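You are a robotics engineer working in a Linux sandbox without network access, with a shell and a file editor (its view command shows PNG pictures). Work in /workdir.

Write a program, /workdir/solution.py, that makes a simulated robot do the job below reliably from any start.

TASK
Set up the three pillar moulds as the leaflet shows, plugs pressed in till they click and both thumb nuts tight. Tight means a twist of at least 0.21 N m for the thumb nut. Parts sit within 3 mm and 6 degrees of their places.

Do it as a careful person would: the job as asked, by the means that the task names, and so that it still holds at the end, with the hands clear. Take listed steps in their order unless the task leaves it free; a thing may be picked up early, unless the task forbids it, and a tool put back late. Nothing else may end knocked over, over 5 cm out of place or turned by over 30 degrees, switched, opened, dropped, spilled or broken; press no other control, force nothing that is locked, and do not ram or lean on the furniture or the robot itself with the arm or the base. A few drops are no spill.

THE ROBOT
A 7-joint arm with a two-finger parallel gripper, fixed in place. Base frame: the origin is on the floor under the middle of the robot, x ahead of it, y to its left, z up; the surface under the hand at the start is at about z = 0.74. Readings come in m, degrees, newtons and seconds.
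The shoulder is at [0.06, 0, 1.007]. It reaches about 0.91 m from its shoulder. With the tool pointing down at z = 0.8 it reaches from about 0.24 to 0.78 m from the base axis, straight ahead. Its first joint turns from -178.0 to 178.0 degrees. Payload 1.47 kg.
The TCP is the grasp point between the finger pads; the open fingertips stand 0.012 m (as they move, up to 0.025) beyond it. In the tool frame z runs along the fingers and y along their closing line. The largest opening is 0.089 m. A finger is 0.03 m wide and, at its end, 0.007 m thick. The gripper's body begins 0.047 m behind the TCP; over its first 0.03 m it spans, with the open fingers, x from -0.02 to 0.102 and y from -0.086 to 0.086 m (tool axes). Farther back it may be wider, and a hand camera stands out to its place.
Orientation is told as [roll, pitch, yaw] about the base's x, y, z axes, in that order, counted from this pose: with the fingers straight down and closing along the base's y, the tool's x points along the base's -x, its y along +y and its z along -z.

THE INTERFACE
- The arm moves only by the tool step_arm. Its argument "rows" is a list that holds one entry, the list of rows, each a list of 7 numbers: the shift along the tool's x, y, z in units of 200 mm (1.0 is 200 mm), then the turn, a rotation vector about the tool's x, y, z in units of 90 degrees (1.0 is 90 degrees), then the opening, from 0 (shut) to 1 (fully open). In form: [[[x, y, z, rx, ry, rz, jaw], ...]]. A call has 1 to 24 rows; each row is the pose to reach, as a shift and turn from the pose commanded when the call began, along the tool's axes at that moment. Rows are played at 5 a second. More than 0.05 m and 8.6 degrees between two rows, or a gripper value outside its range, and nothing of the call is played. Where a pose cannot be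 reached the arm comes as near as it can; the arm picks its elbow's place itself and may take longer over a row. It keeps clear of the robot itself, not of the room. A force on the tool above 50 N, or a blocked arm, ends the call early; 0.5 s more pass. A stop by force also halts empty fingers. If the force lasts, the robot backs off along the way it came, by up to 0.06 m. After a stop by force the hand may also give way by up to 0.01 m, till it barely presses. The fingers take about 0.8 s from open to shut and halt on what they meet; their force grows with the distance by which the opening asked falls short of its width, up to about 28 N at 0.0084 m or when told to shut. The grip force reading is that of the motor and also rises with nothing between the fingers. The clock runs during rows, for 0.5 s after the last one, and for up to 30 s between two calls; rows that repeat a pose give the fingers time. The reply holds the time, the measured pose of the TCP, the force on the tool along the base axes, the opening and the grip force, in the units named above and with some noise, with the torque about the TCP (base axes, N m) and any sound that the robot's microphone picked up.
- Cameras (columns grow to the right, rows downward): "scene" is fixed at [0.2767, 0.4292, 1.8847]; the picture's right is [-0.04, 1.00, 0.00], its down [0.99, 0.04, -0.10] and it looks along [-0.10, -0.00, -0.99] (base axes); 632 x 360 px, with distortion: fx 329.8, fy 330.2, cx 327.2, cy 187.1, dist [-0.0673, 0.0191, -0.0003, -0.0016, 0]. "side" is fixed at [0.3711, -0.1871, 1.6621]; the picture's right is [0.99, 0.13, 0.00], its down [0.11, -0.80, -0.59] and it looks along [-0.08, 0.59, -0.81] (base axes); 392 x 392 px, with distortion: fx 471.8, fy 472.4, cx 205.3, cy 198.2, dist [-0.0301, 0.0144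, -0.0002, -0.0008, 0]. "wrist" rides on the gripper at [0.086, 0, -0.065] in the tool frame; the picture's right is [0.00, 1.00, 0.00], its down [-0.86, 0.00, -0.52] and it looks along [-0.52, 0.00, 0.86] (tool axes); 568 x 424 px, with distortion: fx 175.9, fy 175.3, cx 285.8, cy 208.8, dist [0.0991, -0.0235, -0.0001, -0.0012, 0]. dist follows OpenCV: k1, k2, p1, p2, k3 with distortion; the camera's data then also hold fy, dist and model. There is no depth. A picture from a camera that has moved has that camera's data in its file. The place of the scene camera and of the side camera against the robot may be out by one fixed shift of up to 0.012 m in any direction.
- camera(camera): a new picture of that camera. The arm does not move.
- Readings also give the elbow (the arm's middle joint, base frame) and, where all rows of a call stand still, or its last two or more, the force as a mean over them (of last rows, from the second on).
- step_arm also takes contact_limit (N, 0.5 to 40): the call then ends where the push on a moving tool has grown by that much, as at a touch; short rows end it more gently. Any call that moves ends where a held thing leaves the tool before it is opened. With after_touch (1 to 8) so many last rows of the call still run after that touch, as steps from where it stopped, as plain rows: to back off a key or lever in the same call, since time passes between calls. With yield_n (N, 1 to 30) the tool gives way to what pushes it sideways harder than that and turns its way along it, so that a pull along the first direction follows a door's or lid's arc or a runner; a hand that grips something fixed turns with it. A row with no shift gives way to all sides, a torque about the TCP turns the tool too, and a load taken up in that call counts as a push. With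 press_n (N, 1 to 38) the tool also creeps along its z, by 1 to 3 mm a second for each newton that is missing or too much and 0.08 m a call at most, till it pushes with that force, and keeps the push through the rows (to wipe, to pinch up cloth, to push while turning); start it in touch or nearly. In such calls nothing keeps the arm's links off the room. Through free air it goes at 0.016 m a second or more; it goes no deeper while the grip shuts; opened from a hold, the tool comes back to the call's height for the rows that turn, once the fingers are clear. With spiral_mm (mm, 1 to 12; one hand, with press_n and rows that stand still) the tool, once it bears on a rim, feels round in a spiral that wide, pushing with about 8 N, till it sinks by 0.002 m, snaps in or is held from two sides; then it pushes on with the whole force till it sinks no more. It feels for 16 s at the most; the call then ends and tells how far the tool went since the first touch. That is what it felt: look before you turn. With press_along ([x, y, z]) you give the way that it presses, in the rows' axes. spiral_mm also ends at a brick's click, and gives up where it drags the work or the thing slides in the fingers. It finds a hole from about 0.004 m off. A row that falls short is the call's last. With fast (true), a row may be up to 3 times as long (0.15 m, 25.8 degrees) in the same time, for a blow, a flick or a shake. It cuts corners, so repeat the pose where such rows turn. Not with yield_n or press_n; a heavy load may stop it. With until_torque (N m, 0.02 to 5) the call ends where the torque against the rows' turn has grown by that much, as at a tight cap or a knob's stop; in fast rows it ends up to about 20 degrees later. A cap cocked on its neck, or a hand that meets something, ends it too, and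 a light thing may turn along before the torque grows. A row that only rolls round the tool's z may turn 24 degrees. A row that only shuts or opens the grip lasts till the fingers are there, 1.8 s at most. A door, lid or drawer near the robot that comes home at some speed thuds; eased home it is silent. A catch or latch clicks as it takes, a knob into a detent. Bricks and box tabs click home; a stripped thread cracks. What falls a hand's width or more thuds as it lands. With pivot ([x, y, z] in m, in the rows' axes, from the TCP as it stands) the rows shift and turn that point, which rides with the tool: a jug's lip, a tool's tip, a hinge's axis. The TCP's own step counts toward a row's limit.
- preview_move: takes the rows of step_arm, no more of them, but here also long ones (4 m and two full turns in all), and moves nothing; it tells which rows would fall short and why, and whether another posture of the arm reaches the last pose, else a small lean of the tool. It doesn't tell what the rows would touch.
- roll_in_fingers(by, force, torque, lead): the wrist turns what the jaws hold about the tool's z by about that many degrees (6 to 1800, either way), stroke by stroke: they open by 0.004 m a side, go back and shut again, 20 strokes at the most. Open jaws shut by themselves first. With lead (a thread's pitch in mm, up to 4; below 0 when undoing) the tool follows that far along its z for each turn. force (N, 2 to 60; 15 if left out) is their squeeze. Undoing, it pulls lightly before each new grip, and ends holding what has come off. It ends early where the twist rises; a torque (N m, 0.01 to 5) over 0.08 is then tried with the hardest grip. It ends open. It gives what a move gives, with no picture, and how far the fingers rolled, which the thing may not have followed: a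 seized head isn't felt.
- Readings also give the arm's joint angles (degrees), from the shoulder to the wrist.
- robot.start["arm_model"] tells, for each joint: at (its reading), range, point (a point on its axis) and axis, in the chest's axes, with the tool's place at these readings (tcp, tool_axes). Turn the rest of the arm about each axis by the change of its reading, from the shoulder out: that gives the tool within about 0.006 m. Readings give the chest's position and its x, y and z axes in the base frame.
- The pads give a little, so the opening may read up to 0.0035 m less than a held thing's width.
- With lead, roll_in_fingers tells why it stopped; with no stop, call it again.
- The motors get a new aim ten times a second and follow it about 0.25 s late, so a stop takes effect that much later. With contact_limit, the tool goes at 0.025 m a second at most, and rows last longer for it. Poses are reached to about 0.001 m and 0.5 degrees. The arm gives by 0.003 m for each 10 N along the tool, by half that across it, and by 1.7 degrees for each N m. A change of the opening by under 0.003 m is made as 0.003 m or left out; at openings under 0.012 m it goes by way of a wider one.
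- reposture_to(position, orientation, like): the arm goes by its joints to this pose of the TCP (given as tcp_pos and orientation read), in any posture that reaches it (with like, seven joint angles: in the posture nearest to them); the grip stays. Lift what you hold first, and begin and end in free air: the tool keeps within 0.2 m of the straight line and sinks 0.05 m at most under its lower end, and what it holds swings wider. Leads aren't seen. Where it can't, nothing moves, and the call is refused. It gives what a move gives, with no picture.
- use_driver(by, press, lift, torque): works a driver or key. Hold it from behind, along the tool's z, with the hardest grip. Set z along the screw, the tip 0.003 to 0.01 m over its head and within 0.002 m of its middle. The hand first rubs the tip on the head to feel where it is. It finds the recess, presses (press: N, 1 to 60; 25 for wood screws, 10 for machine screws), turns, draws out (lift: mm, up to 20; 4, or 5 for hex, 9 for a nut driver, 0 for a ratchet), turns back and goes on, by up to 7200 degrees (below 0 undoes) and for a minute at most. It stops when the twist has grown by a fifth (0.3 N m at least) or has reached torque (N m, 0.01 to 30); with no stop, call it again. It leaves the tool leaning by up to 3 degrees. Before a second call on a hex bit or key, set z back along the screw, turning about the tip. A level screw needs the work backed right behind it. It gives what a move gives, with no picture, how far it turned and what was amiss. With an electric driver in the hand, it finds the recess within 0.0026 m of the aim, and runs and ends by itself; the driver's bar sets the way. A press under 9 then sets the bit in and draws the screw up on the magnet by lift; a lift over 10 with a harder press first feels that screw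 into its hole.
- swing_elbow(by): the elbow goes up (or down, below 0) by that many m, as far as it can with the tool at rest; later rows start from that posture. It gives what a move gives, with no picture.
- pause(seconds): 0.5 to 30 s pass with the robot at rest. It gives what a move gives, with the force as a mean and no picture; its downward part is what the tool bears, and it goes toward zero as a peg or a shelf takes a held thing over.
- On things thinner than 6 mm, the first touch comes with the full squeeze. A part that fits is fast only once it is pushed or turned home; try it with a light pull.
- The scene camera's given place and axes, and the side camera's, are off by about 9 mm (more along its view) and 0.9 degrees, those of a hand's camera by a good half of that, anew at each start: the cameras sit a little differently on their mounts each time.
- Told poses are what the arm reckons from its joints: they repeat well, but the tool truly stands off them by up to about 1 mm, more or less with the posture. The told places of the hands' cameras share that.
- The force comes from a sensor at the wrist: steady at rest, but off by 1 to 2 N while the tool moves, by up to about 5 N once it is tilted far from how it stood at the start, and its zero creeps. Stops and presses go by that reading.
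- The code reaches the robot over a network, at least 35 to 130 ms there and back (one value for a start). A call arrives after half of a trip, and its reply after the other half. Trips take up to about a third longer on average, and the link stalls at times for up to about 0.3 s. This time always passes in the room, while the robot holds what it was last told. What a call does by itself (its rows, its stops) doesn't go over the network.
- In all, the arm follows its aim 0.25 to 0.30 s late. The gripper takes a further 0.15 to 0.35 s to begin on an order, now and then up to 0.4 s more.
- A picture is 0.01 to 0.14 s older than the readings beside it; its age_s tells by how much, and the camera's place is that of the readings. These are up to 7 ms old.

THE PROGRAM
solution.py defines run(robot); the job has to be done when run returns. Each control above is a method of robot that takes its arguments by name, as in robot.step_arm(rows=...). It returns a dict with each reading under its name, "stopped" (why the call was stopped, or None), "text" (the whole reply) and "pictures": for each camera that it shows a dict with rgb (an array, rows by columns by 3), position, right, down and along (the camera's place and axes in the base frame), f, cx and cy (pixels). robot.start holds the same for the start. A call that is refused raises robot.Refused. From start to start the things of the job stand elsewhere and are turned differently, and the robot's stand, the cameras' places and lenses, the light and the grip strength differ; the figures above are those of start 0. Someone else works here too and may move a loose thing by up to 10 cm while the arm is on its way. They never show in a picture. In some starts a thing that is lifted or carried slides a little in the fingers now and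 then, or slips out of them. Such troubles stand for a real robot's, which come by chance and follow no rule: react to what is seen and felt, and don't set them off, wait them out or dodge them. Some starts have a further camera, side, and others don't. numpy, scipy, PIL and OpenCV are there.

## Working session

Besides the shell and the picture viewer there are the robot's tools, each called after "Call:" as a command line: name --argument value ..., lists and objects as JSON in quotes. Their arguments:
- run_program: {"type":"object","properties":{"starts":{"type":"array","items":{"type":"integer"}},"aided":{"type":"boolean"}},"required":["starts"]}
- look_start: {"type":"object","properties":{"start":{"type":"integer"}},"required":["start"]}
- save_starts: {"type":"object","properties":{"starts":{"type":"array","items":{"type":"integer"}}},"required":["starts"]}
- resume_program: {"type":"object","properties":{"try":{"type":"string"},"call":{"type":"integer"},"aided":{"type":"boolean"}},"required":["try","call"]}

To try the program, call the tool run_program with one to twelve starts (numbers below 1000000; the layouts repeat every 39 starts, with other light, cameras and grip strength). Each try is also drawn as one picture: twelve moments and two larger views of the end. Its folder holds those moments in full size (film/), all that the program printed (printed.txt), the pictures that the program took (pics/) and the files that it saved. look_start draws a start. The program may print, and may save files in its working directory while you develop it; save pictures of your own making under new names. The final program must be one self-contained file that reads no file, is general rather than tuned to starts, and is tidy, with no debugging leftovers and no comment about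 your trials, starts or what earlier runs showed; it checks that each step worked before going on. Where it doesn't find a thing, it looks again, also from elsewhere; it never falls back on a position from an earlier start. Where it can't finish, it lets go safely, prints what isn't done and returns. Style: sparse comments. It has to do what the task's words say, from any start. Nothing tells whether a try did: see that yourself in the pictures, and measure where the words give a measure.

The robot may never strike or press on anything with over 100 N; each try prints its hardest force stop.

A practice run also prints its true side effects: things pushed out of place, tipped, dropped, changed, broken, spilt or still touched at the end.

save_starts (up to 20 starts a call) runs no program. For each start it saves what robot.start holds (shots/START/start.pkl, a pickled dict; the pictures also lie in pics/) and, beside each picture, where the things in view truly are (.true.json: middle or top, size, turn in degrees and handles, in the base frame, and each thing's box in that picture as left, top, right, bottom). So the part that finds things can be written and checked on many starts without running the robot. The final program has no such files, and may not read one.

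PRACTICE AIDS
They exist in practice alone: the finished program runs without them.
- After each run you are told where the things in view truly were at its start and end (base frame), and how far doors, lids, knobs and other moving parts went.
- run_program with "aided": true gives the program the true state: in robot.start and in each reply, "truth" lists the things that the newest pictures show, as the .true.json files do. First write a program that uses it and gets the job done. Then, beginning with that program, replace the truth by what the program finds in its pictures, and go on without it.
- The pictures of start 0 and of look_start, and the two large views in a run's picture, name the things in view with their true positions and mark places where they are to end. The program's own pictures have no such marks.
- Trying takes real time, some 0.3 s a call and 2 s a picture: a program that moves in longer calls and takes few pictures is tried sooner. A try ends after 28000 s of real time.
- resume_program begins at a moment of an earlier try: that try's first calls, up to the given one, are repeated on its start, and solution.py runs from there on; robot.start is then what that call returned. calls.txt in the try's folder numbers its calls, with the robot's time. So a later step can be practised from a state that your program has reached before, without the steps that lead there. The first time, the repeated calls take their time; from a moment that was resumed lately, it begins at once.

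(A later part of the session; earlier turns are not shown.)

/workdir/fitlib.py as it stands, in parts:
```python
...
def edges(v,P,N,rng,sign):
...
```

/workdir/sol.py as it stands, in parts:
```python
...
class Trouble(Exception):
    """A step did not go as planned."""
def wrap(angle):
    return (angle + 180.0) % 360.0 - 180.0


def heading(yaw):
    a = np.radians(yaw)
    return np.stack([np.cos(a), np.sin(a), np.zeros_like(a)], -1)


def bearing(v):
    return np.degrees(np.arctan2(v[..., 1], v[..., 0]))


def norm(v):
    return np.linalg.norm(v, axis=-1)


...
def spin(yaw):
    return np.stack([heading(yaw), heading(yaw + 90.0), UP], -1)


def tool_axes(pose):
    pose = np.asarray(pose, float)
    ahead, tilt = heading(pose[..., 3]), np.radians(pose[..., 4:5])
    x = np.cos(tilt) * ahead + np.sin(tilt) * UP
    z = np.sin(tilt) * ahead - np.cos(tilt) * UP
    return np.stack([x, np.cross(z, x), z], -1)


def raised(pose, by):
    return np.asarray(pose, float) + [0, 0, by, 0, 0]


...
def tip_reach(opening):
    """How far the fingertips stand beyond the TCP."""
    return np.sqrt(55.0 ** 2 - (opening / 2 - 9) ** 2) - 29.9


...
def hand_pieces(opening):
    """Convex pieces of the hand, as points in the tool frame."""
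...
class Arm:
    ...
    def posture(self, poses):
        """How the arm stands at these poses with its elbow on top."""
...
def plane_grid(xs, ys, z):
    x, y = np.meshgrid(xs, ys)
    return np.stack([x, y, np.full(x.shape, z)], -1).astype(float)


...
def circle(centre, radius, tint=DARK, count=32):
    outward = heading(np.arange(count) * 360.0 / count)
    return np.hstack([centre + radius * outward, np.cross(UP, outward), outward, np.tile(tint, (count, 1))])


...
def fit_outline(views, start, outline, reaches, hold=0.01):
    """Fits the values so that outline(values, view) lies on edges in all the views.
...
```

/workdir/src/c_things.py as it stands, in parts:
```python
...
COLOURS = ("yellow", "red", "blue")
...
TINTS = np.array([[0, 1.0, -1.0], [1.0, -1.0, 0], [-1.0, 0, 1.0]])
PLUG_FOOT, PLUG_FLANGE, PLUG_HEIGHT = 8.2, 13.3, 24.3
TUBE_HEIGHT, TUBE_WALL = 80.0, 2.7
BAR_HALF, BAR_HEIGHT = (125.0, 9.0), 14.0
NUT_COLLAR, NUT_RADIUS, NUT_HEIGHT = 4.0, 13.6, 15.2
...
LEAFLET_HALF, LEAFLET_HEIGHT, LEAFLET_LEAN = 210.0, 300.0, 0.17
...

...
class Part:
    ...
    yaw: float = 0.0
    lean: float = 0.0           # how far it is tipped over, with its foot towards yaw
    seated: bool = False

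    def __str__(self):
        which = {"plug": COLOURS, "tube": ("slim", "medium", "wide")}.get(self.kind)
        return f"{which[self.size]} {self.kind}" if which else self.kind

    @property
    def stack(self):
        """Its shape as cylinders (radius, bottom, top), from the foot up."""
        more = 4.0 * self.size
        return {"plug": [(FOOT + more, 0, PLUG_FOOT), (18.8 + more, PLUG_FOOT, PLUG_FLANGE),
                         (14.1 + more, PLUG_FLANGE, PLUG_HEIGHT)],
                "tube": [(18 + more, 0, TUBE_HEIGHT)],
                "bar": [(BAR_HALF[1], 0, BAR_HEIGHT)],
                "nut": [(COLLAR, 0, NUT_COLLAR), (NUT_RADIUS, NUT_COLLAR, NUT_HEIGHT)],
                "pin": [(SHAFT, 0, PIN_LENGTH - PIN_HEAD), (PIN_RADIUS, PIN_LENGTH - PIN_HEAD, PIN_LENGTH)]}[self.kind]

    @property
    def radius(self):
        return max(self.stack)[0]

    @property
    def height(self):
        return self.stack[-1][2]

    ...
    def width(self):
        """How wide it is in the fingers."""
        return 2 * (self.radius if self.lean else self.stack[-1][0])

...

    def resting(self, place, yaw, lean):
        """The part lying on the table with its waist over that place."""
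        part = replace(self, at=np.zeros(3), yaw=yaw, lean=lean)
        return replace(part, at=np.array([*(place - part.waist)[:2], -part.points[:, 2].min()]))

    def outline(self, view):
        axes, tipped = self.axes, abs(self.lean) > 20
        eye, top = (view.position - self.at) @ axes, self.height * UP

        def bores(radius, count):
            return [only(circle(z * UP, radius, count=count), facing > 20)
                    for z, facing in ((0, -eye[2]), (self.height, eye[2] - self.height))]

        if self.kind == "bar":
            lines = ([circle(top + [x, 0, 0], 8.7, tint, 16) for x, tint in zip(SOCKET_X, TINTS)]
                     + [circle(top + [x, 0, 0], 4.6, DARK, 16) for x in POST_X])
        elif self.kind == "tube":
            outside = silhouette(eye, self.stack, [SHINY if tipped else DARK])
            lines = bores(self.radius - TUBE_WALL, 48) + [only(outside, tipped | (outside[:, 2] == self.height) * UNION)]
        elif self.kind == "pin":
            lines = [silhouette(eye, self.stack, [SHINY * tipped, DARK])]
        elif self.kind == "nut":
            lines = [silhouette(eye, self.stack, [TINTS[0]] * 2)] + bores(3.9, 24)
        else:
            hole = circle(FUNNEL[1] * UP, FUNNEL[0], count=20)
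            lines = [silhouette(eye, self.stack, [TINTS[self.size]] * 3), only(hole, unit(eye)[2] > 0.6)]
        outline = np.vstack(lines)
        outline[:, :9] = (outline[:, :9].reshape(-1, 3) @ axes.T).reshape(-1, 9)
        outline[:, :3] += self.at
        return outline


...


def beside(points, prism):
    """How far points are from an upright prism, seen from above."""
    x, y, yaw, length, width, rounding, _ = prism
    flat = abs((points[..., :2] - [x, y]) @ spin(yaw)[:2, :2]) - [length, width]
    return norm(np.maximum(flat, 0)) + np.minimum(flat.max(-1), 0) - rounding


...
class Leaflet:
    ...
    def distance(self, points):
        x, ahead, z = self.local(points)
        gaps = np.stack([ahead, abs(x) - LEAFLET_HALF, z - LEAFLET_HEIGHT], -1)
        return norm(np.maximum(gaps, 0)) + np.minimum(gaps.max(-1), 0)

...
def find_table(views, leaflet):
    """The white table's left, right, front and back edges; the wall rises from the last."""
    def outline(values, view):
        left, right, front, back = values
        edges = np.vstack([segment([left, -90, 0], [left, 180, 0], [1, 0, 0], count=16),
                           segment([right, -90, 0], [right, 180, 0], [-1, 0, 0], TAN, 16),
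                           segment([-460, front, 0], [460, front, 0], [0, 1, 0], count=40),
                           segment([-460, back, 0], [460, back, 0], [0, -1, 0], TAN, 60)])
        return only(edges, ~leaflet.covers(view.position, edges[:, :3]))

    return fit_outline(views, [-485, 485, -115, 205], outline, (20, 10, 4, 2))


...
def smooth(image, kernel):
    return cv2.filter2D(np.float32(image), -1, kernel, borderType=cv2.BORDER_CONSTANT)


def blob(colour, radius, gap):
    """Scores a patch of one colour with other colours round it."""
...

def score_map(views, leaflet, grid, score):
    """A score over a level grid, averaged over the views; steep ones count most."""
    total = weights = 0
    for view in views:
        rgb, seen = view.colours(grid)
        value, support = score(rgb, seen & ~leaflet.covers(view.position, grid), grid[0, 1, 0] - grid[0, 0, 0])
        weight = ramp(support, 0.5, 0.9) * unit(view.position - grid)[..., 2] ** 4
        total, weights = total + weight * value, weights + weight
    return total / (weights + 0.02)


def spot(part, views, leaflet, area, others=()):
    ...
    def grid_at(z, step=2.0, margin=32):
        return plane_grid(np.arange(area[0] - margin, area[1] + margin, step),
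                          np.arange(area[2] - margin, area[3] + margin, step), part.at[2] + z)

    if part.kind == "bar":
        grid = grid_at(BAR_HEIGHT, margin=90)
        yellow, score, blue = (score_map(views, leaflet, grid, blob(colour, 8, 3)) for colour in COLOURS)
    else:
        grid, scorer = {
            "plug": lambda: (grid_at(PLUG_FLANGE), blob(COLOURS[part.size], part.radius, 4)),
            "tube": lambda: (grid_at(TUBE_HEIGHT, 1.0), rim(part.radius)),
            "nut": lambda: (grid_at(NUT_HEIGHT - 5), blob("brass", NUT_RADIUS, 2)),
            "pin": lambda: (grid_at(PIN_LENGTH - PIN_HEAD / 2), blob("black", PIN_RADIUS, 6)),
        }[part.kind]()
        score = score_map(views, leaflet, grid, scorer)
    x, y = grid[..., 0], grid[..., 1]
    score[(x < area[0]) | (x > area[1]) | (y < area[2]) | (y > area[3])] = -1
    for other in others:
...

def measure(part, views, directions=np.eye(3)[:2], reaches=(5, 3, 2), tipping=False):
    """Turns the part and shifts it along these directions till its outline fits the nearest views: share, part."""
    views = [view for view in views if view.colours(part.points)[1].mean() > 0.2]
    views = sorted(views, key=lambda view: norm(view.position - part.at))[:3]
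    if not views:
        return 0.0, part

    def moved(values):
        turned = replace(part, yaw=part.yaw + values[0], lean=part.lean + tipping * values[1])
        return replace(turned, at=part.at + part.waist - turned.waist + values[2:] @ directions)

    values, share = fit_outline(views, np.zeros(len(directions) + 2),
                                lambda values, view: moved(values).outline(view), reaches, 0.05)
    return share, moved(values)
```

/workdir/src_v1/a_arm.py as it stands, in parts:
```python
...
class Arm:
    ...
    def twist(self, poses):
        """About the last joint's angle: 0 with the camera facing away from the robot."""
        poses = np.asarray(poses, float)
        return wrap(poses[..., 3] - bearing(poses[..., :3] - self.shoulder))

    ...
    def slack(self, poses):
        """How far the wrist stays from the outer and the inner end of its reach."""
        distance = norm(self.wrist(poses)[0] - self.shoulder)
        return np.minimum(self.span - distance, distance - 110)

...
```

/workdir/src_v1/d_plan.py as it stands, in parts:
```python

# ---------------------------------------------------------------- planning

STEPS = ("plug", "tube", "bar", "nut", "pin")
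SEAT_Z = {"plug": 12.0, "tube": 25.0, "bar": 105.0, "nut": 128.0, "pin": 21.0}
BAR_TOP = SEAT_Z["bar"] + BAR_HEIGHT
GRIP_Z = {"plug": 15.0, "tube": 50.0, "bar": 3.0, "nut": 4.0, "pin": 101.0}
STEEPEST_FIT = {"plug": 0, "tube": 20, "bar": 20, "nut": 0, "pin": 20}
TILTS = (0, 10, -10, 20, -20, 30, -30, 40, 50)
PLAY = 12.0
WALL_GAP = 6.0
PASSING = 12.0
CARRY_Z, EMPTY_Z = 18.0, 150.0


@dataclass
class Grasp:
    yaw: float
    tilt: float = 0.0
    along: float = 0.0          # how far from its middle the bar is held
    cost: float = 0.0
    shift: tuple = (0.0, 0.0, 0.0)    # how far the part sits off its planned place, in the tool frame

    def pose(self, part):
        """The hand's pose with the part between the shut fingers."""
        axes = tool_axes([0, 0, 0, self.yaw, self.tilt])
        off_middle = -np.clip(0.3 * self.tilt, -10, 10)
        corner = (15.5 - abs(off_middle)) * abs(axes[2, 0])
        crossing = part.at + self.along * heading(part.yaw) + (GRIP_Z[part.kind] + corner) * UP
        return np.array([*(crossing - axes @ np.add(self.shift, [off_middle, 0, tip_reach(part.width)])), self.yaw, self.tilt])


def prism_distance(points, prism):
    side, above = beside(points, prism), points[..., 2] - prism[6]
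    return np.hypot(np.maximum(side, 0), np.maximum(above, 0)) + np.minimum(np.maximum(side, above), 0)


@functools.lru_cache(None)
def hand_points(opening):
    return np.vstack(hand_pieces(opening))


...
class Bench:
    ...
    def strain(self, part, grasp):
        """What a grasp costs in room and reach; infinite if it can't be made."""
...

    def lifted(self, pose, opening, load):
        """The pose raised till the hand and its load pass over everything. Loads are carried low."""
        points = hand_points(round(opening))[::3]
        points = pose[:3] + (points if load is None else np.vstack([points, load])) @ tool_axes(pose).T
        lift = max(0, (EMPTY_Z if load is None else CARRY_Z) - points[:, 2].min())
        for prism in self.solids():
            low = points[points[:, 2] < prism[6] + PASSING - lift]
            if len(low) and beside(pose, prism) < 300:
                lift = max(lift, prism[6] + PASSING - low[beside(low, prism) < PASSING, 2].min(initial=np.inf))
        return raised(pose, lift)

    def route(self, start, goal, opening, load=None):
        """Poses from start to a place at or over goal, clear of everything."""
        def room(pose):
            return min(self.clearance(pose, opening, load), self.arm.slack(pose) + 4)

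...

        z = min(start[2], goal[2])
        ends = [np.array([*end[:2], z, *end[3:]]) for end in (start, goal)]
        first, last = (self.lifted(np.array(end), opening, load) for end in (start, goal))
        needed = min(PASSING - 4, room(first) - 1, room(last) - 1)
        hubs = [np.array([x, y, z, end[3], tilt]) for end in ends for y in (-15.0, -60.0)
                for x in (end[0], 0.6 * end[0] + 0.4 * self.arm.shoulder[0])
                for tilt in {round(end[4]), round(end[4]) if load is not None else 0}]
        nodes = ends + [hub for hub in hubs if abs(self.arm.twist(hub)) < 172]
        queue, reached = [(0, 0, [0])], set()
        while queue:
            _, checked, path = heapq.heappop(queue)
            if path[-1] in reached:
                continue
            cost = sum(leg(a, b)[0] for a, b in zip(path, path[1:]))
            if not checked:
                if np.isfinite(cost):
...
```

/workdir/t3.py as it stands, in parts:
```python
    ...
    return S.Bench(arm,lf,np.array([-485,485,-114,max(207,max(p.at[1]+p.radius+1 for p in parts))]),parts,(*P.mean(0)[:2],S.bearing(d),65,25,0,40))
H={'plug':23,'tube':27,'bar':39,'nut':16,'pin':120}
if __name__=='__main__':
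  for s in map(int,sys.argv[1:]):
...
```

```bash
cd /workdir; python3 - <<'E'
p='src/c_things.py'; s=open(p).read()
s=s.replace('''FOOT, COLLAR, SHAFT, UNION, FUNNEL = 12.7, 7.5, 1.3, 1, (2.2, 16.0)


''','')
s=s.replace("(FOOT + more","(12.7 + more").replace("(COLLAR, 0","(7.5, 0").replace("(SHAFT, 0","(1.3, 0").replace(" * UNION","")
s=s.replace("circle(FUNNEL[1] * UP, FUNNEL[0], count=20)","circle(PLUG_HOLE * UP, 2.0, count=20)")
s=s.replace("PLUG_FOOT, PLUG_FLANGE, PLUG_HEIGHT = 8.2, 13.3, 24.3","PLUG_FOOT, PLUG_FLANGE, PLUG_HOLE, PLUG_HEIGHT = 8.2, 13.3, 15.5, 24.3")
s=s.replace('''RESTS = {"plug": (0, 53, 113, 180), "tube": (0, 90), "bar": (0,), "nut": (0, 90, 180), "pin": (78, 86.5, 95, 104)}''',
'''RESTS = {"plug": (113, 53, 180, 0), "tube": (90, 0), "nut": (90, 180, 0), "pin": (86.5, 78, 95, 104)}''')
s=s.replace('''    @property
    def radius(self):''','''    @property
    def tipped(self):
        return abs(self.lean) > 30

    @property
    def round(self):
        """Whether it looks the same from all sides."""
        return self.kind != "bar" and self.lean % 180 == 0

    @property
    def radius(self):''')
s=s.replace("self.radius if self.lean else","self.radius if self.tipped else")
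s=s.replace("        axes, tipped = self.axes, abs(self.lean) > 20\n","        axes, tipped = self.axes, self.tipped\n")
s=s.replace("[SHINY * tipped, DARK]","[SHINY * (tipped or self.at[2] > BAR_TOP), DARK]")
s=s.replace("BAR_HALF, BAR_HEIGHT = (125.0, 9.0), 14.0","BAR_HALF, BAR_HEIGHT, BAR_TOP = (125.0, 9.0), 14.0, 119.0")
s=s.replace('''    def resting(self, place, yaw, lean):
        """The part lying on the table with its waist over that place."""
        part = replace(self, at=np.zeros(3), yaw=yaw, lean=lean)
        return replace(part, at=np.array([*(place - part.waist)[:2], -part.points[:, 2].min()]))
''','''    def placed(self, waist, yaw, lean):
        part = replace(self, at=np.zeros(3), yaw=yaw, lean=lean)
        return replace(part, at=waist - part.waist)

    def resting(self, place, yaw, lean):
        """The part on the table with its waist over that place."""
        part = self.placed(place, yaw, lean)
        return replace(part, at=part.at - part.points[:, 2].min() * UP)
''')
s=s.replace('''        turned = replace(part, yaw=part.yaw + values[0], lean=part.lean + tipping * values[1])
        return replace(turned, at=part.at + part.waist - turned.waist + values[2:] @ directions)
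''','''        return part.placed(part.waist + values[2:] @ directions,
                           part.yaw + (not part.round) * values[0], part.lean + tipping * values[1])
''')
s=s.replace('''    return fit_outline(views, [-485, 485, -115, 205], outline, (20, 10, 4, 2))
''','''    left, right, front, back = fit_outline(views, [-485, 485, -115, 205], outline, (20, 10, 4, 2))[0]
    return np.array([min(left, -right), max(right, -left), front, back])
''')
s=s.replace('''def score_map(''','''def streak(part):
    """Scores the long edges and highlights of a lying tube, with its ends."""
    def score(rgb, seen, step):
        grey = np.log(rgb.mean(-1) + 0.1)
        slope = np.stack([cv2.Sobel(grey, -1, *order) / 8 / step for order in ((1, 0), (0, 1))], -1)
        slope *= (cv2.erode(np.float32(seen), np.ones((3, 3))) / np.hypot(norm(slope), 0.015))[..., None]
        along, over = abs(np.moveaxis(slope @ spin(part.yaw)[:2, :2], -1, 0))
        x, y = abs(np.moveaxis(plane_grid(*[step * np.arange(-28, 29)] * 2, 0) @ spin(part.yaw)[:, :2], -1, 0))
        body, ends, beyond = (np.float32(zone / zone.sum()) for zone in (
            (x < 35) & (y < part.radius + 3), (abs(x - 40) < 4) & (y < part.radius - 3), (abs(x - 50) < 4) & (y < part.radius)))
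        stripes = over - along
        return smooth(stripes, body) + (smooth(along, ends) - smooth(np.maximum(stripes, 0), beyond)) / 2, smooth(seen, body)
    return score


def score_map(''')
s=s.replace('''        grid, scorer = {
            "plug"''','''        grid, scorer = {
            "plug"''')
s=s.replace('''def measure(part, views''','''def spot_tipped(part, views, leaflet, area, others):
    """The likeliest place of a part that may lie any way up, apart from these prisms."""
    grid = plane_grid(np.arange(area[0] - 60, area[1] + 60, 2.0), np.arange(area[2] - 60, area[3] + 60, 2.0), part.radius)
    if part.kind == "tube":
        scorers = [streak(replace(part, yaw=yaw)) for yaw in range(0, 180, 15)]
    else:
        colour = {"plug": COLOURS[part.size], "nut": "brass", "pin": "black"}[part.kind]
        scorers = [blob(colour, min(0.8 * part.radius + 1, 14), part.radius - 2)]
    score = np.max([score_map(views, leaflet, grid, scorer) for scorer in scorers], 0)
    x, y = grid[..., 0], grid[..., 1]
    score[(x < area[0]) | (x > area[1]) | (y < area[2]) | (y > area[3])] = -1
    for prism in others:
        score[beside(grid, prism) < 4] = -1
    return grid[np.unravel_index(score.argmax(), score.shape)]


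def recognise(part, place, views):
    """How a part rests near that place: share, part."""
    fits = []
    for lean in RESTS[part.kind]:
        yaws = range(0, 360, 15 if part.kind in ("pin", "tube") else 30) if lean % 180 else [0]
        share, seen = max((measure(part.resting(place, yaw, lean), views, reaches=(14, 8, 5, 3, 2)) for yaw in yaws),
                          key=lambda fit: fit[0])
        free_share, free = measure(seen, views, np.eye(3), tipping=lean % 180 > 0)
        fits += [(share + 0.1 * (lean == 0), seen), (free_share - 0.12 + 0.1 * (lean == 0), free)]
    return max(fits, key=lambda fit: fit[0])


def measure(part, views''')
open(p,'w').write(s)

p='src/d_plan.py'; s=open(p).read()
tail=s[s.index('    def lifted('):]
tail=tail.replace("self.arm.slack(pose) + 4)","self.arm.posture(pose).leeway + 8)").replace("if abs(self.arm.twist(hub)) < 172]","if self.arm.posture(hub).leeway > 0]")
head='''
# ---------------------------------------------------------------- planning

STEPS = ("plug", "tube", "bar", "nut", "pin")
SEAT_Z = {"plug": 12.0, "tube": 25.0, "bar": BAR_TOP - BAR_HEIGHT, "nut": POST_TOP, "pin": 21.0}
GRIP_Z = {"plug": 15.0, "tube": 50.0, "bar": 3.0, "nut": 4.0, "pin": 101.0}
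STEEPEST_FIT = {"plug": 0, "tube": 20, "bar": 20, "nut": 0, "pin": 65}
WOBBLES = {"plug": (0, 12, -12, 24, -24), "nut": (0, 10, -10, 18, -18)}     # leans from which a part drops onto its foot
TILTS = range(-40, 61, 5)
YAWS = np.arange(-180.0, 180.0, 5.0)
PLAY = 12.0
WALL_GAP = 6.0
PASSING = 12.0
CARRY_Z, EMPTY_Z = 18.0, 150.0


@dataclass
class Grasp:
    turn: float                 # the hand's yaw and tilt against the part's
    tilt: float
    offset: np.ndarray          # the part's waist in the tool frame

    def pose(self, part, yaw=None):
        """The hand's pose with the part between the shut fingers, and turned to yaw if one is given."""
        tilt = wrap(self.tilt + part.lean * np.cos(np.radians(self.turn)))
        if part.kind == "tube":
            tilt = wrap(2 * tilt) / 2
        pose = np.stack(np.broadcast_arrays(0.0, 0.0, 0.0, (part.yaw if yaw is None else yaw) + self.turn, tilt), -1)
        pose[..., :3] = part.waist - tool_axes(pose) @ self.offset
        return pose

    def holding(self, part, pose):
        """The part as it is held with the hand at pose."""
        return part.placed(pose[:3] + tool_axes(pose) @ self.offset, pose[3] - self.turn,
                           (pose[4] - self.tilt) * np.cos(np.radians(self.turn)))


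def grasp_of(part, turn=0, tilt=0, along=0):
    """With the hand at this tilt; along is how far from the middle of the bar, or of the pads, it is held."""
    axes, tip = tool_axes([0, 0, 0, part.yaw + turn, tilt]), tip_reach(part.width)
    slant = wrap(tilt - part.lean * np.cos(np.radians(turn)))
    if part.tipped:
        return Grasp(turn, slant, np.array([along, 0, tip - 5]))
    off_middle = -np.clip(0.3 * tilt, -10, 10)
    corner = (15.5 - abs(off_middle)) * abs(axes[2, 0])
    crossing = part.at + along * heading(part.yaw) + (GRIP_Z[part.kind] + corner) * UP
    return Grasp(turn, slant, [off_middle, 0, tip] + (part.waist - crossing) @ axes)


@dataclass
class Move:
    cost: float
    part: Part
    yaw: float                  # the side from which a round part is taken
    grasp: Grasp
    goal: Part


def cheapest(moves):
    return min(filter(None, moves), key=lambda move: move.cost, default=None)


def prism_distance(points, prism):
    side, above = beside(points, prism), points[..., 2] - prism[6]
    return np.hypot(np.maximum(side, 0), np.maximum(above, 0)) + np.minimum(np.maximum(side, above), 0)


@functools.lru_cache(None)
def hand_points(opening):
    return np.vstack(hand_pieces(opening))


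def tip_height(poses, opening):
    tilt = np.radians(poses[..., 4])
    return poses[..., 2] - tip_reach(opening) * np.cos(tilt) - 15.5 * abs(np.sin(tilt))


@dataclass
class Bench:
    """What stands where, and how the hand can get at it."""
    arm: Arm
    leaflet: Leaflet
    edges: np.ndarray
    parts: list = field(default_factory=list)
    block: tuple = None
    failed: list = field(default_factory=list)      # hand poses at which a part could not be taken

    def loose(self, kind=None):
        return [part for part in self.parts if not part.seated and kind in (None, part.kind)]

    def without(self, *parts):
        return replace(self, parts=[part for part in self.parts if part not in parts])

    def plus(self, *parts):
        return replace(self, parts=self.parts + list(parts))

    def solids(self):
        fixed = [(0, 0, 0, *BASE_HALF, 0, BASE_TOP), (0, 0, 0, 146, 11, 0, 8)]
        fixed += [(x, 0, 0, 0, 0, bore + 4, SOCKET_TOP) for x, bore in zip(SOCKET_X, SOCKET_BORE)]
        fixed += [(x, 0, 0, 0, 0, POST_RADIUS, POST_TOP) for x in POST_X]
        fixed += [(edge + side * 270, 0, 0, 130, 300, 0, 130) for edge, side in zip(self.edges[:2], (-1, 1))]
        return fixed + [part.prism for part in self.parts] + ([self.block] if self.block else [])

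    def gap(self, points, enough=25.0):
        """The least distance from these points to anything but the table top."""
        least = min(enough, self.edges[3] + WALL_GAP - points[:, 1].max(), self.leaflet.distance(points).min())
        low, high = points.min(0), points.max(0)
        for shape in self.solids():
            reach = np.hypot(*shape[3:5]) + shape[5] + least
            if low[2] < shape[6] + least and (low[:2] - reach < shape[:2]).all() and (high[:2] + reach > shape[:2]).all():
                near = points[points[:, 2] < shape[6] + max(least, 1)]
                least = min(least, prism_distance(near, shape).min(initial=least))
        return least

    def clearance(self, pose, opening, load=None):
        """The room round the hand, the forearm and a load given in the tool frame."""
        hand = hand_points(round(opening))
        points = pose[:3] + (hand if load is None else np.vstack([hand, load])) @ tool_axes(pose).T
        least = min(self.gap(points), points[:len(hand)][hand[:, 2] < -20, 2].min() - 3)
        if abs(pose[4]) > 22 and least > 0:
            arm = self.arm.posture(pose)
            links = np.vstack([np.linspace(arm.head, arm.wrist, 4), np.linspace(arm.wrist, arm.elbow, 12)])
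            least = min(least, self.gap(links, 85) - 60)
        return least

    def above(self, poses, part):
        """The poses raised till the part is clear of all that stands on the table."""
        top = max([POST_TOP] + [other.top for other in self.parts])
        return poses + [0, 0, max(top + 20 - part.points[:, 2].min(), 20), 0, 0]

    def ranked(self, part, poses, costs):
        """The poses that leave room to hold the part and are within reach, cheapest first: cost, index."""
        costs = costs + self.arm.posture([poses, self.above(poses, part)]).strain.max(0)
        for pose in self.failed:
            costs = costs + 25 * ((norm(poses[:, :3] - pose[:3]) < 20) & (abs(wrap(poses[:, 3] - pose[3])) < 40))
        queue = sorted((cost, False, k) for k, cost in enumerate(costs) if np.isfinite(cost))
        while queue:
            cost, checked, k = heapq.heappop(queue)
            if checked:
                yield cost, k
                continue
            room = self.clearance(poses[k], part.width + PLAY)
            if room > 2.5:
                heapq.heappush(queue, (cost + 0.2 * max(0, 14 - room) ** 2, True, k))

    def grasps(self, part, steepest=180, reach=100):
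        """The ways to take a part, cheapest first and one for each slant in the fingers; reach limits a bar's along."""
        others = self.without(part)
        yaws = YAWS if part.round else np.array([part.yaw])
        alongs = range(-10, 11, 5) if part.tipped else range(-reach, reach + 1, 20) if part.kind == "bar" else [0]
        options = [(grasp_of(part, turn, tilt, along), 0.5 * abs(tilt) + 0.15 * abs(along))
                   for turn in ((0,) if part.round else (0, 180)) for tilt in TILTS for along in alongs]
        options = [(grasp, cost) for grasp, cost in options
                   if abs(grasp.tilt) <= steepest and tip_height(grasp.pose(part), part.width) > 1.5]
        if not options:
            return
        poses = np.vstack([grasp.pose(part, yaws) for grasp, _ in options])
        slants = set()
        for cost, k in others.ranked(part, poses, np.repeat([cost for _, cost in options], len(yaws))):
            grasp = options[k // len(yaws)][0]
            if (grasp.turn, grasp.tilt) not in slants:
                slants.add((grasp.turn, grasp.tilt))
                yield Move(cost, part, yaws[k % len(yaws)], grasp, None)

    def can_take(self, part):
        return next(self.grasps(part), None) is not None

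    def seat(self, part):
        """The part as it is to stand just after it has been put in."""
        x = {"bar": 0.0}.get(part.kind, SOCKET_X[part.size])
        if part.kind in ("nut", "pin"):
            taken = [other.at[0] for other in self.parts if other.seated and other.kind == part.kind]
            x = next(x for x in (POST_X if part.kind == "nut" else SOCKET_X) if all(abs(x - used) > 20 for used in taken))
        return replace(part, at=np.array([x, 0.0, SEAT_Z[part.kind]]), yaw=0.0, lean=0.0, seated=True)

    def before(self, kind):
        """The bench once all the steps before this one are done."""
        bench = self
        for part in self.loose():
            if STEPS.index(part.kind) < STEPS.index(kind):
                bench = bench.without(part).plus(bench.seat(part))
        return bench

    def stroke(self, nut):
        """The hand's first and last yaw in the widest free clockwise turn of a nut on its post."""
        bench = replace(self, parts=[])
        nut = replace(nut, at=np.array([*nut.at[:2], BAR_TOP]))
        yaws = bearing(nut.at - self.arm.shoulder) + np.arange(160, -161, -10)
        free = [bench.clearance(pose, nut.width + PLAY + 4) > 6 for pose in grasp_of(nut).pose(nut, yaws)]
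        turns = [(yaws[a], yaws[b]) for a in range(len(yaws)) for b in range(a, min(a + 18, len(yaws))) if all(free[a:b + 1])]
        return max(turns, key=lambda turn: turn[0] - turn[1] - 0.01 * abs(sum(turn) - 2 * yaws[16]), default=(yaws[16],) * 2)

    def fitting(self, part):
        """The cheapest move from where a part stands straight to its seat."""
        if part.tipped and part.kind != "pin":
            return None
        goal, best = self.seat(part), None
        under = {"tube": "plug", "bar": "tube", "nut": "bar", "pin": "bar"}.get(part.kind)
        others = self.without(part, *[other for other in self.parts if other.seated and other.kind == under])
        yaws = np.zeros(1) if part.kind == "bar" else np.array(self.stroke(goal)[:1]) if part.kind == "nut" else YAWS
        for move in self.grasps(part, STEEPEST_FIT[part.kind], 40):
            if best and move.cost >= best.cost:
                break
            for cost, k in itertools.islice(others.ranked(goal, move.grasp.pose(goal, yaws), 0), 1):
                cost += move.cost + 0.5 * abs(move.grasp.tilt) * (not part.tipped)
                best = cheapest([best, replace(move, cost=cost, goal=replace(goal, yaw=yaws[k]))])
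        return best

    def parking(self, part, leans):
        """The cheapest move that leaves a part at one of these leans where the next one is easy."""
        others = self.without(part)
        then = others.before(part.kind)
        left, right, front, back = self.edges
        spots = plane_grid(np.arange(left + 60, right - 59, 25), np.arange(front + 55, back - 70, 20), 0).reshape(-1, 3)
        room = np.min([beside(spots, prism) for prism in others.solids()] + [self.leaflet.distance(spots)], 0) - part.radius
        spots, costs = spots[room > 15], (0.3 * np.maximum(0, 90 - room) + 0.03 * norm(spots - part.at) + 0.1 * abs(spots[:, 1]))[room > 15]
        for move in self.grasps(part):
            shapes = [part.resting(np.zeros(3), 0, lean) for lean in leans]
            shapes = [shape for shape in shapes if TILTS[0] - 10 <= move.grasp.pose(shape)[4] <= TILTS[-1]]
            options = list(itertools.product(shapes, YAWS[::3]))
            if not options:
                continue
            poses = np.array([move.grasp.pose(shape, yaw) for shape, yaw in options])
            drops = np.maximum(0, -tip_height(poses, part.width))
            poses[:, 2] += drops
            wobbles = np.array([0 if shape.tipped else abs(shape.lean) / 2 for shape, _ in options])
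            poses = (poses[:, None] + np.pad(spots, ((0, 0), (0, 2)))).reshape(-1, 5)
            tried = []
            for cost, k in others.ranked(part, poses, np.add.outer(drops + wobbles, costs).ravel()):
                (shape, yaw), spot = options[k // len(spots)], spots[k % len(spots)]
                if any(norm(spot - old) < 60 and (shape.round or abs(wrap(yaw - old_yaw)) < 40) for old, old_yaw in tried):
                    continue
                goal = part.resting(spot, yaw, shape.lean)
                x, y, _ = goal.points.T
                if others.gap(goal.points * [1, 1, 0]) < 15 or y.min() < front + 25 or abs(x).max() > right - 15:
                    continue
                settled = goal if goal.tipped else part.resting(spot, yaw, 0)
                if then.plus(settled).easy(settled):
                    return replace(move, goal=goal)
                tried.append((spot, yaw))
                if len(tried) > 8:
                    break
        return None

    def easy(self, part):
        """Whether a part can be fitted, or else stood up, from where it is."""
        if part.tipped and part.kind != "pin":
            return self.parking(part, WOBBLES.get(part.kind, [0])) is not None
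        move = self.fitting(part)
        return move is not None and move.cost < (80 if part.tipped else 45)

    def clearing(self, part):
        """The cheapest move that makes a part easier to take."""
        move = None
        if part.kind != "pin":
            move = self.parking(part, WOBBLES.get(part.kind, [0]) if part.tipped else [0])
        if part.tipped and not move:
            move = self.parking(part, [RESTS[part.kind][0], -RESTS[part.kind][0]][:1 + part.round])
        return move

    def next_move(self):
        kind = next(kind for kind in STEPS if self.loose(kind))
        movable = [part for part in self.loose() if part.kind != "pin" or part.tipped]
        for part in movable:
            if part.kind != kind and abs(part.at[0]) < 300 and not self.before(part.kind).can_take(part):
                move = self.clearing(part)
                if move:
                    return move
        move = cheapest(map(self.fitting, self.loose(kind)))
        if not move or move.cost > (80 if move.part.tipped else 45):
            detours = filter(None, (self.clearing(part) for part in movable if part.kind == kind))
            move = cheapest([move] + [replace(detour, cost=detour.cost + 45) for detour in detours])
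        if move:
            return move
        for part in sorted(movable, key=lambda part: min(norm(part.at - other.at) for other in self.loose(kind))):
            freed = self.without(part)
            if any(freed.fitting(other) or freed.clearing(other) for other in freed.loose(kind)):
                move = self.clearing(part)
                if move:
                    return move
        raise Trouble(f"the hand finds no room to take and fit a {kind}")

'''
open(p,'w').write(head+tail)
E
cat > t3.py.new <<'E'
H={'plug':23,'tube':27,'bar':39,'nut':16,'pin':120}
def simulate(b,verbose=False):
    out=[]; pose=np.array([0,-20,300,90,0.]); pose[3]=S.bearing(pose[:3]-b.arm.shoulder)
    try:
        for _ in range(25):
            if not b.loose(): break
            m=b.next_move(); part,g,goal=m.part,m.grasp,m.goal
            if part.round: part.yaw=m.yaw
            P=g.pose(part); Q=g.pose(goal); C=S.raised(Q,H[part.kind] if goal.seated else 18)
            if verbose or not goal.seated or m.cost>25: out.append('%s%d%s %d/%d>%d/%d:%d'%(part.kind[:2],part.size,'' if goal.seated else '*(%d,%d,l%d)'%(*goal.at[:2],goal.lean),P[3],P[4],Q[3],Q[4],m.cost))
            b.route(pose,b.above(P,part),part.width+12); load=(part.points-P[:3])@S.tool_axes(P)
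            w=np.array(b.without(part).route(P,C,part.width,load)); pose=C
            assert S.norm(np.diff(w[:,:3],axis=0)).max()<49.5
            if goal.seated and goal.kind=='nut': goal.at[2]=120
            if not goal.seated and not goal.tipped: goal=goal.resting(goal.waist,goal.yaw,0)
            b=b.without(part).plus(goal)
    except S.Trouble as e: out.append('FAIL '+str(e)[:28]+str([(str(p),p.at[:2].round().tolist(),p.lean,round(p.yaw)) for p in sorted(b.loose(),key=lambda p:S.STEPS.index(p.kind))][:2]))
    return '|'.join(out)
if __name__=='__main__':
  for s in map(int,sys.argv[1:]):
    t=time.time(); r=simulate(bench(s)); print(s,r,'%.0fs'%(time.time()-t),flush=True)
E
python3 - <<'E'
s=open('/workdir/t3.py').read(); s=s[:s.index("H={'plug'")]+open('/workdir/t3.py.new').read(); open('/workdir/t3.py','w').write(s)
E
rm t3.py.new cache/b{4,6,13,17,29,30,35,9,14,15,16,18}.pkl 2>/dev/null; mv runs/020_start18 runs/x020; python3 t3.py 4 | cut -c1-300; (python3 t3.py $(seq 0 2 38) > a.txt 2>&1 &  python3 t3.py $(seq 1 2 38) > b.txt 2>&1; wait); sort -n a.txt b.txt | cut -c1-250
```

```text
4 pl1*(-425,1,l0) 130/5>135/5:47|pl0*(-225,1,l0) -120/-10>150/-10:67|ba0*(300,-59,l0) 3/0>0/0:54|nu0*(425,-39,l0) -65/-15>45/-15:53|nu0*(425,-39,l0) 30/-10>45/-10:81 38s
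0 pl2*(-275,-59,l0) 135/5>135/5:49|pl1*(-325,1,l0) 140/20>120/20:55|tu2*(-325,1,l0) 120/35>60/35:63|nu0*(425,-19,l0) -50/-10>60/-10:62 28s
1 pl0*(-400,1,l0) -120/-10>-135/-10:75 20s
2 nu0*(375,101,l0) -115/-5>45/-5:16|tu0*(-350,1,l0) 135/30>165/30:62|nu0*(400,1,l0) -90/-10>60/-10:87 55s
3 nu0*(425,1,l0) -170/10>45/10:54 20s
4 pl1*(-425,1,l0) 130/5>135/5:47|pl0*(-225,1,l0) -120/-10>150/-10:67|ba0*(300,-59,l0) 3/0>0/0:54|nu0*(425,-39,l0) -65/-15>45/-15:53|nu0*(425,-39,l0) 30/-10>45/-10:81 38s
5 nu0*(425,-59,l0) -65/-20>45/-20:56 24s
6 nu0*(200,1,l0) -100/-10>135/-10:44|nu0 -45/0>177/0:26 24s
7  20s
8 nu0*(425,1,l0) -95/-5>45/-5:24 25s
9 nu0*(425,-59,l0) -110/-5>30/-5:15 27s
10 pl0*(-275,-19,l0) 140/10>-180/10:50 25s
11 pl1*(-225,1,l0) 150/10>150/10:50|pl0*(-225,1,l0) 140/25>30/25:57|nu0*(425,1,l0) -40/-30>60/-30:73 30s
12 nu0*(425,1,l0) -80/-10>30/-10:51 18s
13 pl1*(-200,121,l0) -100/-15>-105/-15:53 19s
14 nu0*(-250,1,l0) -65/-5>135/-5:62 26s
15  19s
16 nu0*(-300,-39,l0) -105/-5>150/-5:37 21s
17 nu0*(300,-59,l0) 65/40>135/40:74|FAIL the hand finds no room to ta[('nut', [275.0, 140.0], 0.0, 0), ('pin', [198.0, 40.0], 0.0, 0)] 19s
18  17s
19  16s
20 pl0*(-275,1,l0) 120/20>-150/20:55|tu0*(-300,1,l0) 140/35>30/35:63|nu0*(425,-59,l0) 60/10>45/10:50|nu0*(-250,1,l0) -35/-20>-180/-20:56 23s
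21 pl0*(-400,1,l0) 125/15>135/15:52|tu0*(-350,1,l0) 130/30>30/30:60 24s
22 pl1*(-350,-19,l0) 135/10>135/10:50|nu0*(425,-59,l0) 35/10>90/10:50 17s
23 nu0*(425,1,l0) -45/-25>45/-25:68 23s
24 pl0 -50/0>170/0:28|ba0 2/10>0/10:49 21s
25 pl1*(-250,1,l0) -135/-15>120/-15:68|ba0*(-250,1,l0) 9/0>150/0:57 25s
26  18s
27 pl0 135/0>145/0:26|tu2 140/20>0/20:26|tu1*(-275,1,l0) 55/35>30/35:69|nu0*(425,1,l0) -95/-5>60/-5:86 41s
28  21s
29 nu0*(200,1,l0) -105/-5>135/-5:25|tu2 130/20>10/20:25 20s
30 pl1*(-250,1,l0) 125/10>120/10:50|tu1*(-275,1,l0) -125/-35>-165/-35:80 17s
31 nu0*(-225,1,l0) -110/-10>-105/-10:9|pl2*(-425,-59,l0) 135/20>165/20:55 20s
32 nu0*(425,1,l0) -60/-25>135/-25:62 20s
33 tu1*(-300,1,l0) 75/35>60/35:72 17s
34  15s
35 pl2*(375,1,l0) 130/30>-180/30:63|pl0*(400,1,l0) 105/40>165/40:74|nu0*(400,1,l0) -55/-25>120/-25:72 29s
36  21s
37 pl2*(-325,-39,l0) 140/15>135/15:52|pl0*(-350,-59,l0) 75/30>-135/30:65|tu0 -90/-15>160/-15:43 24s
38  23s
```

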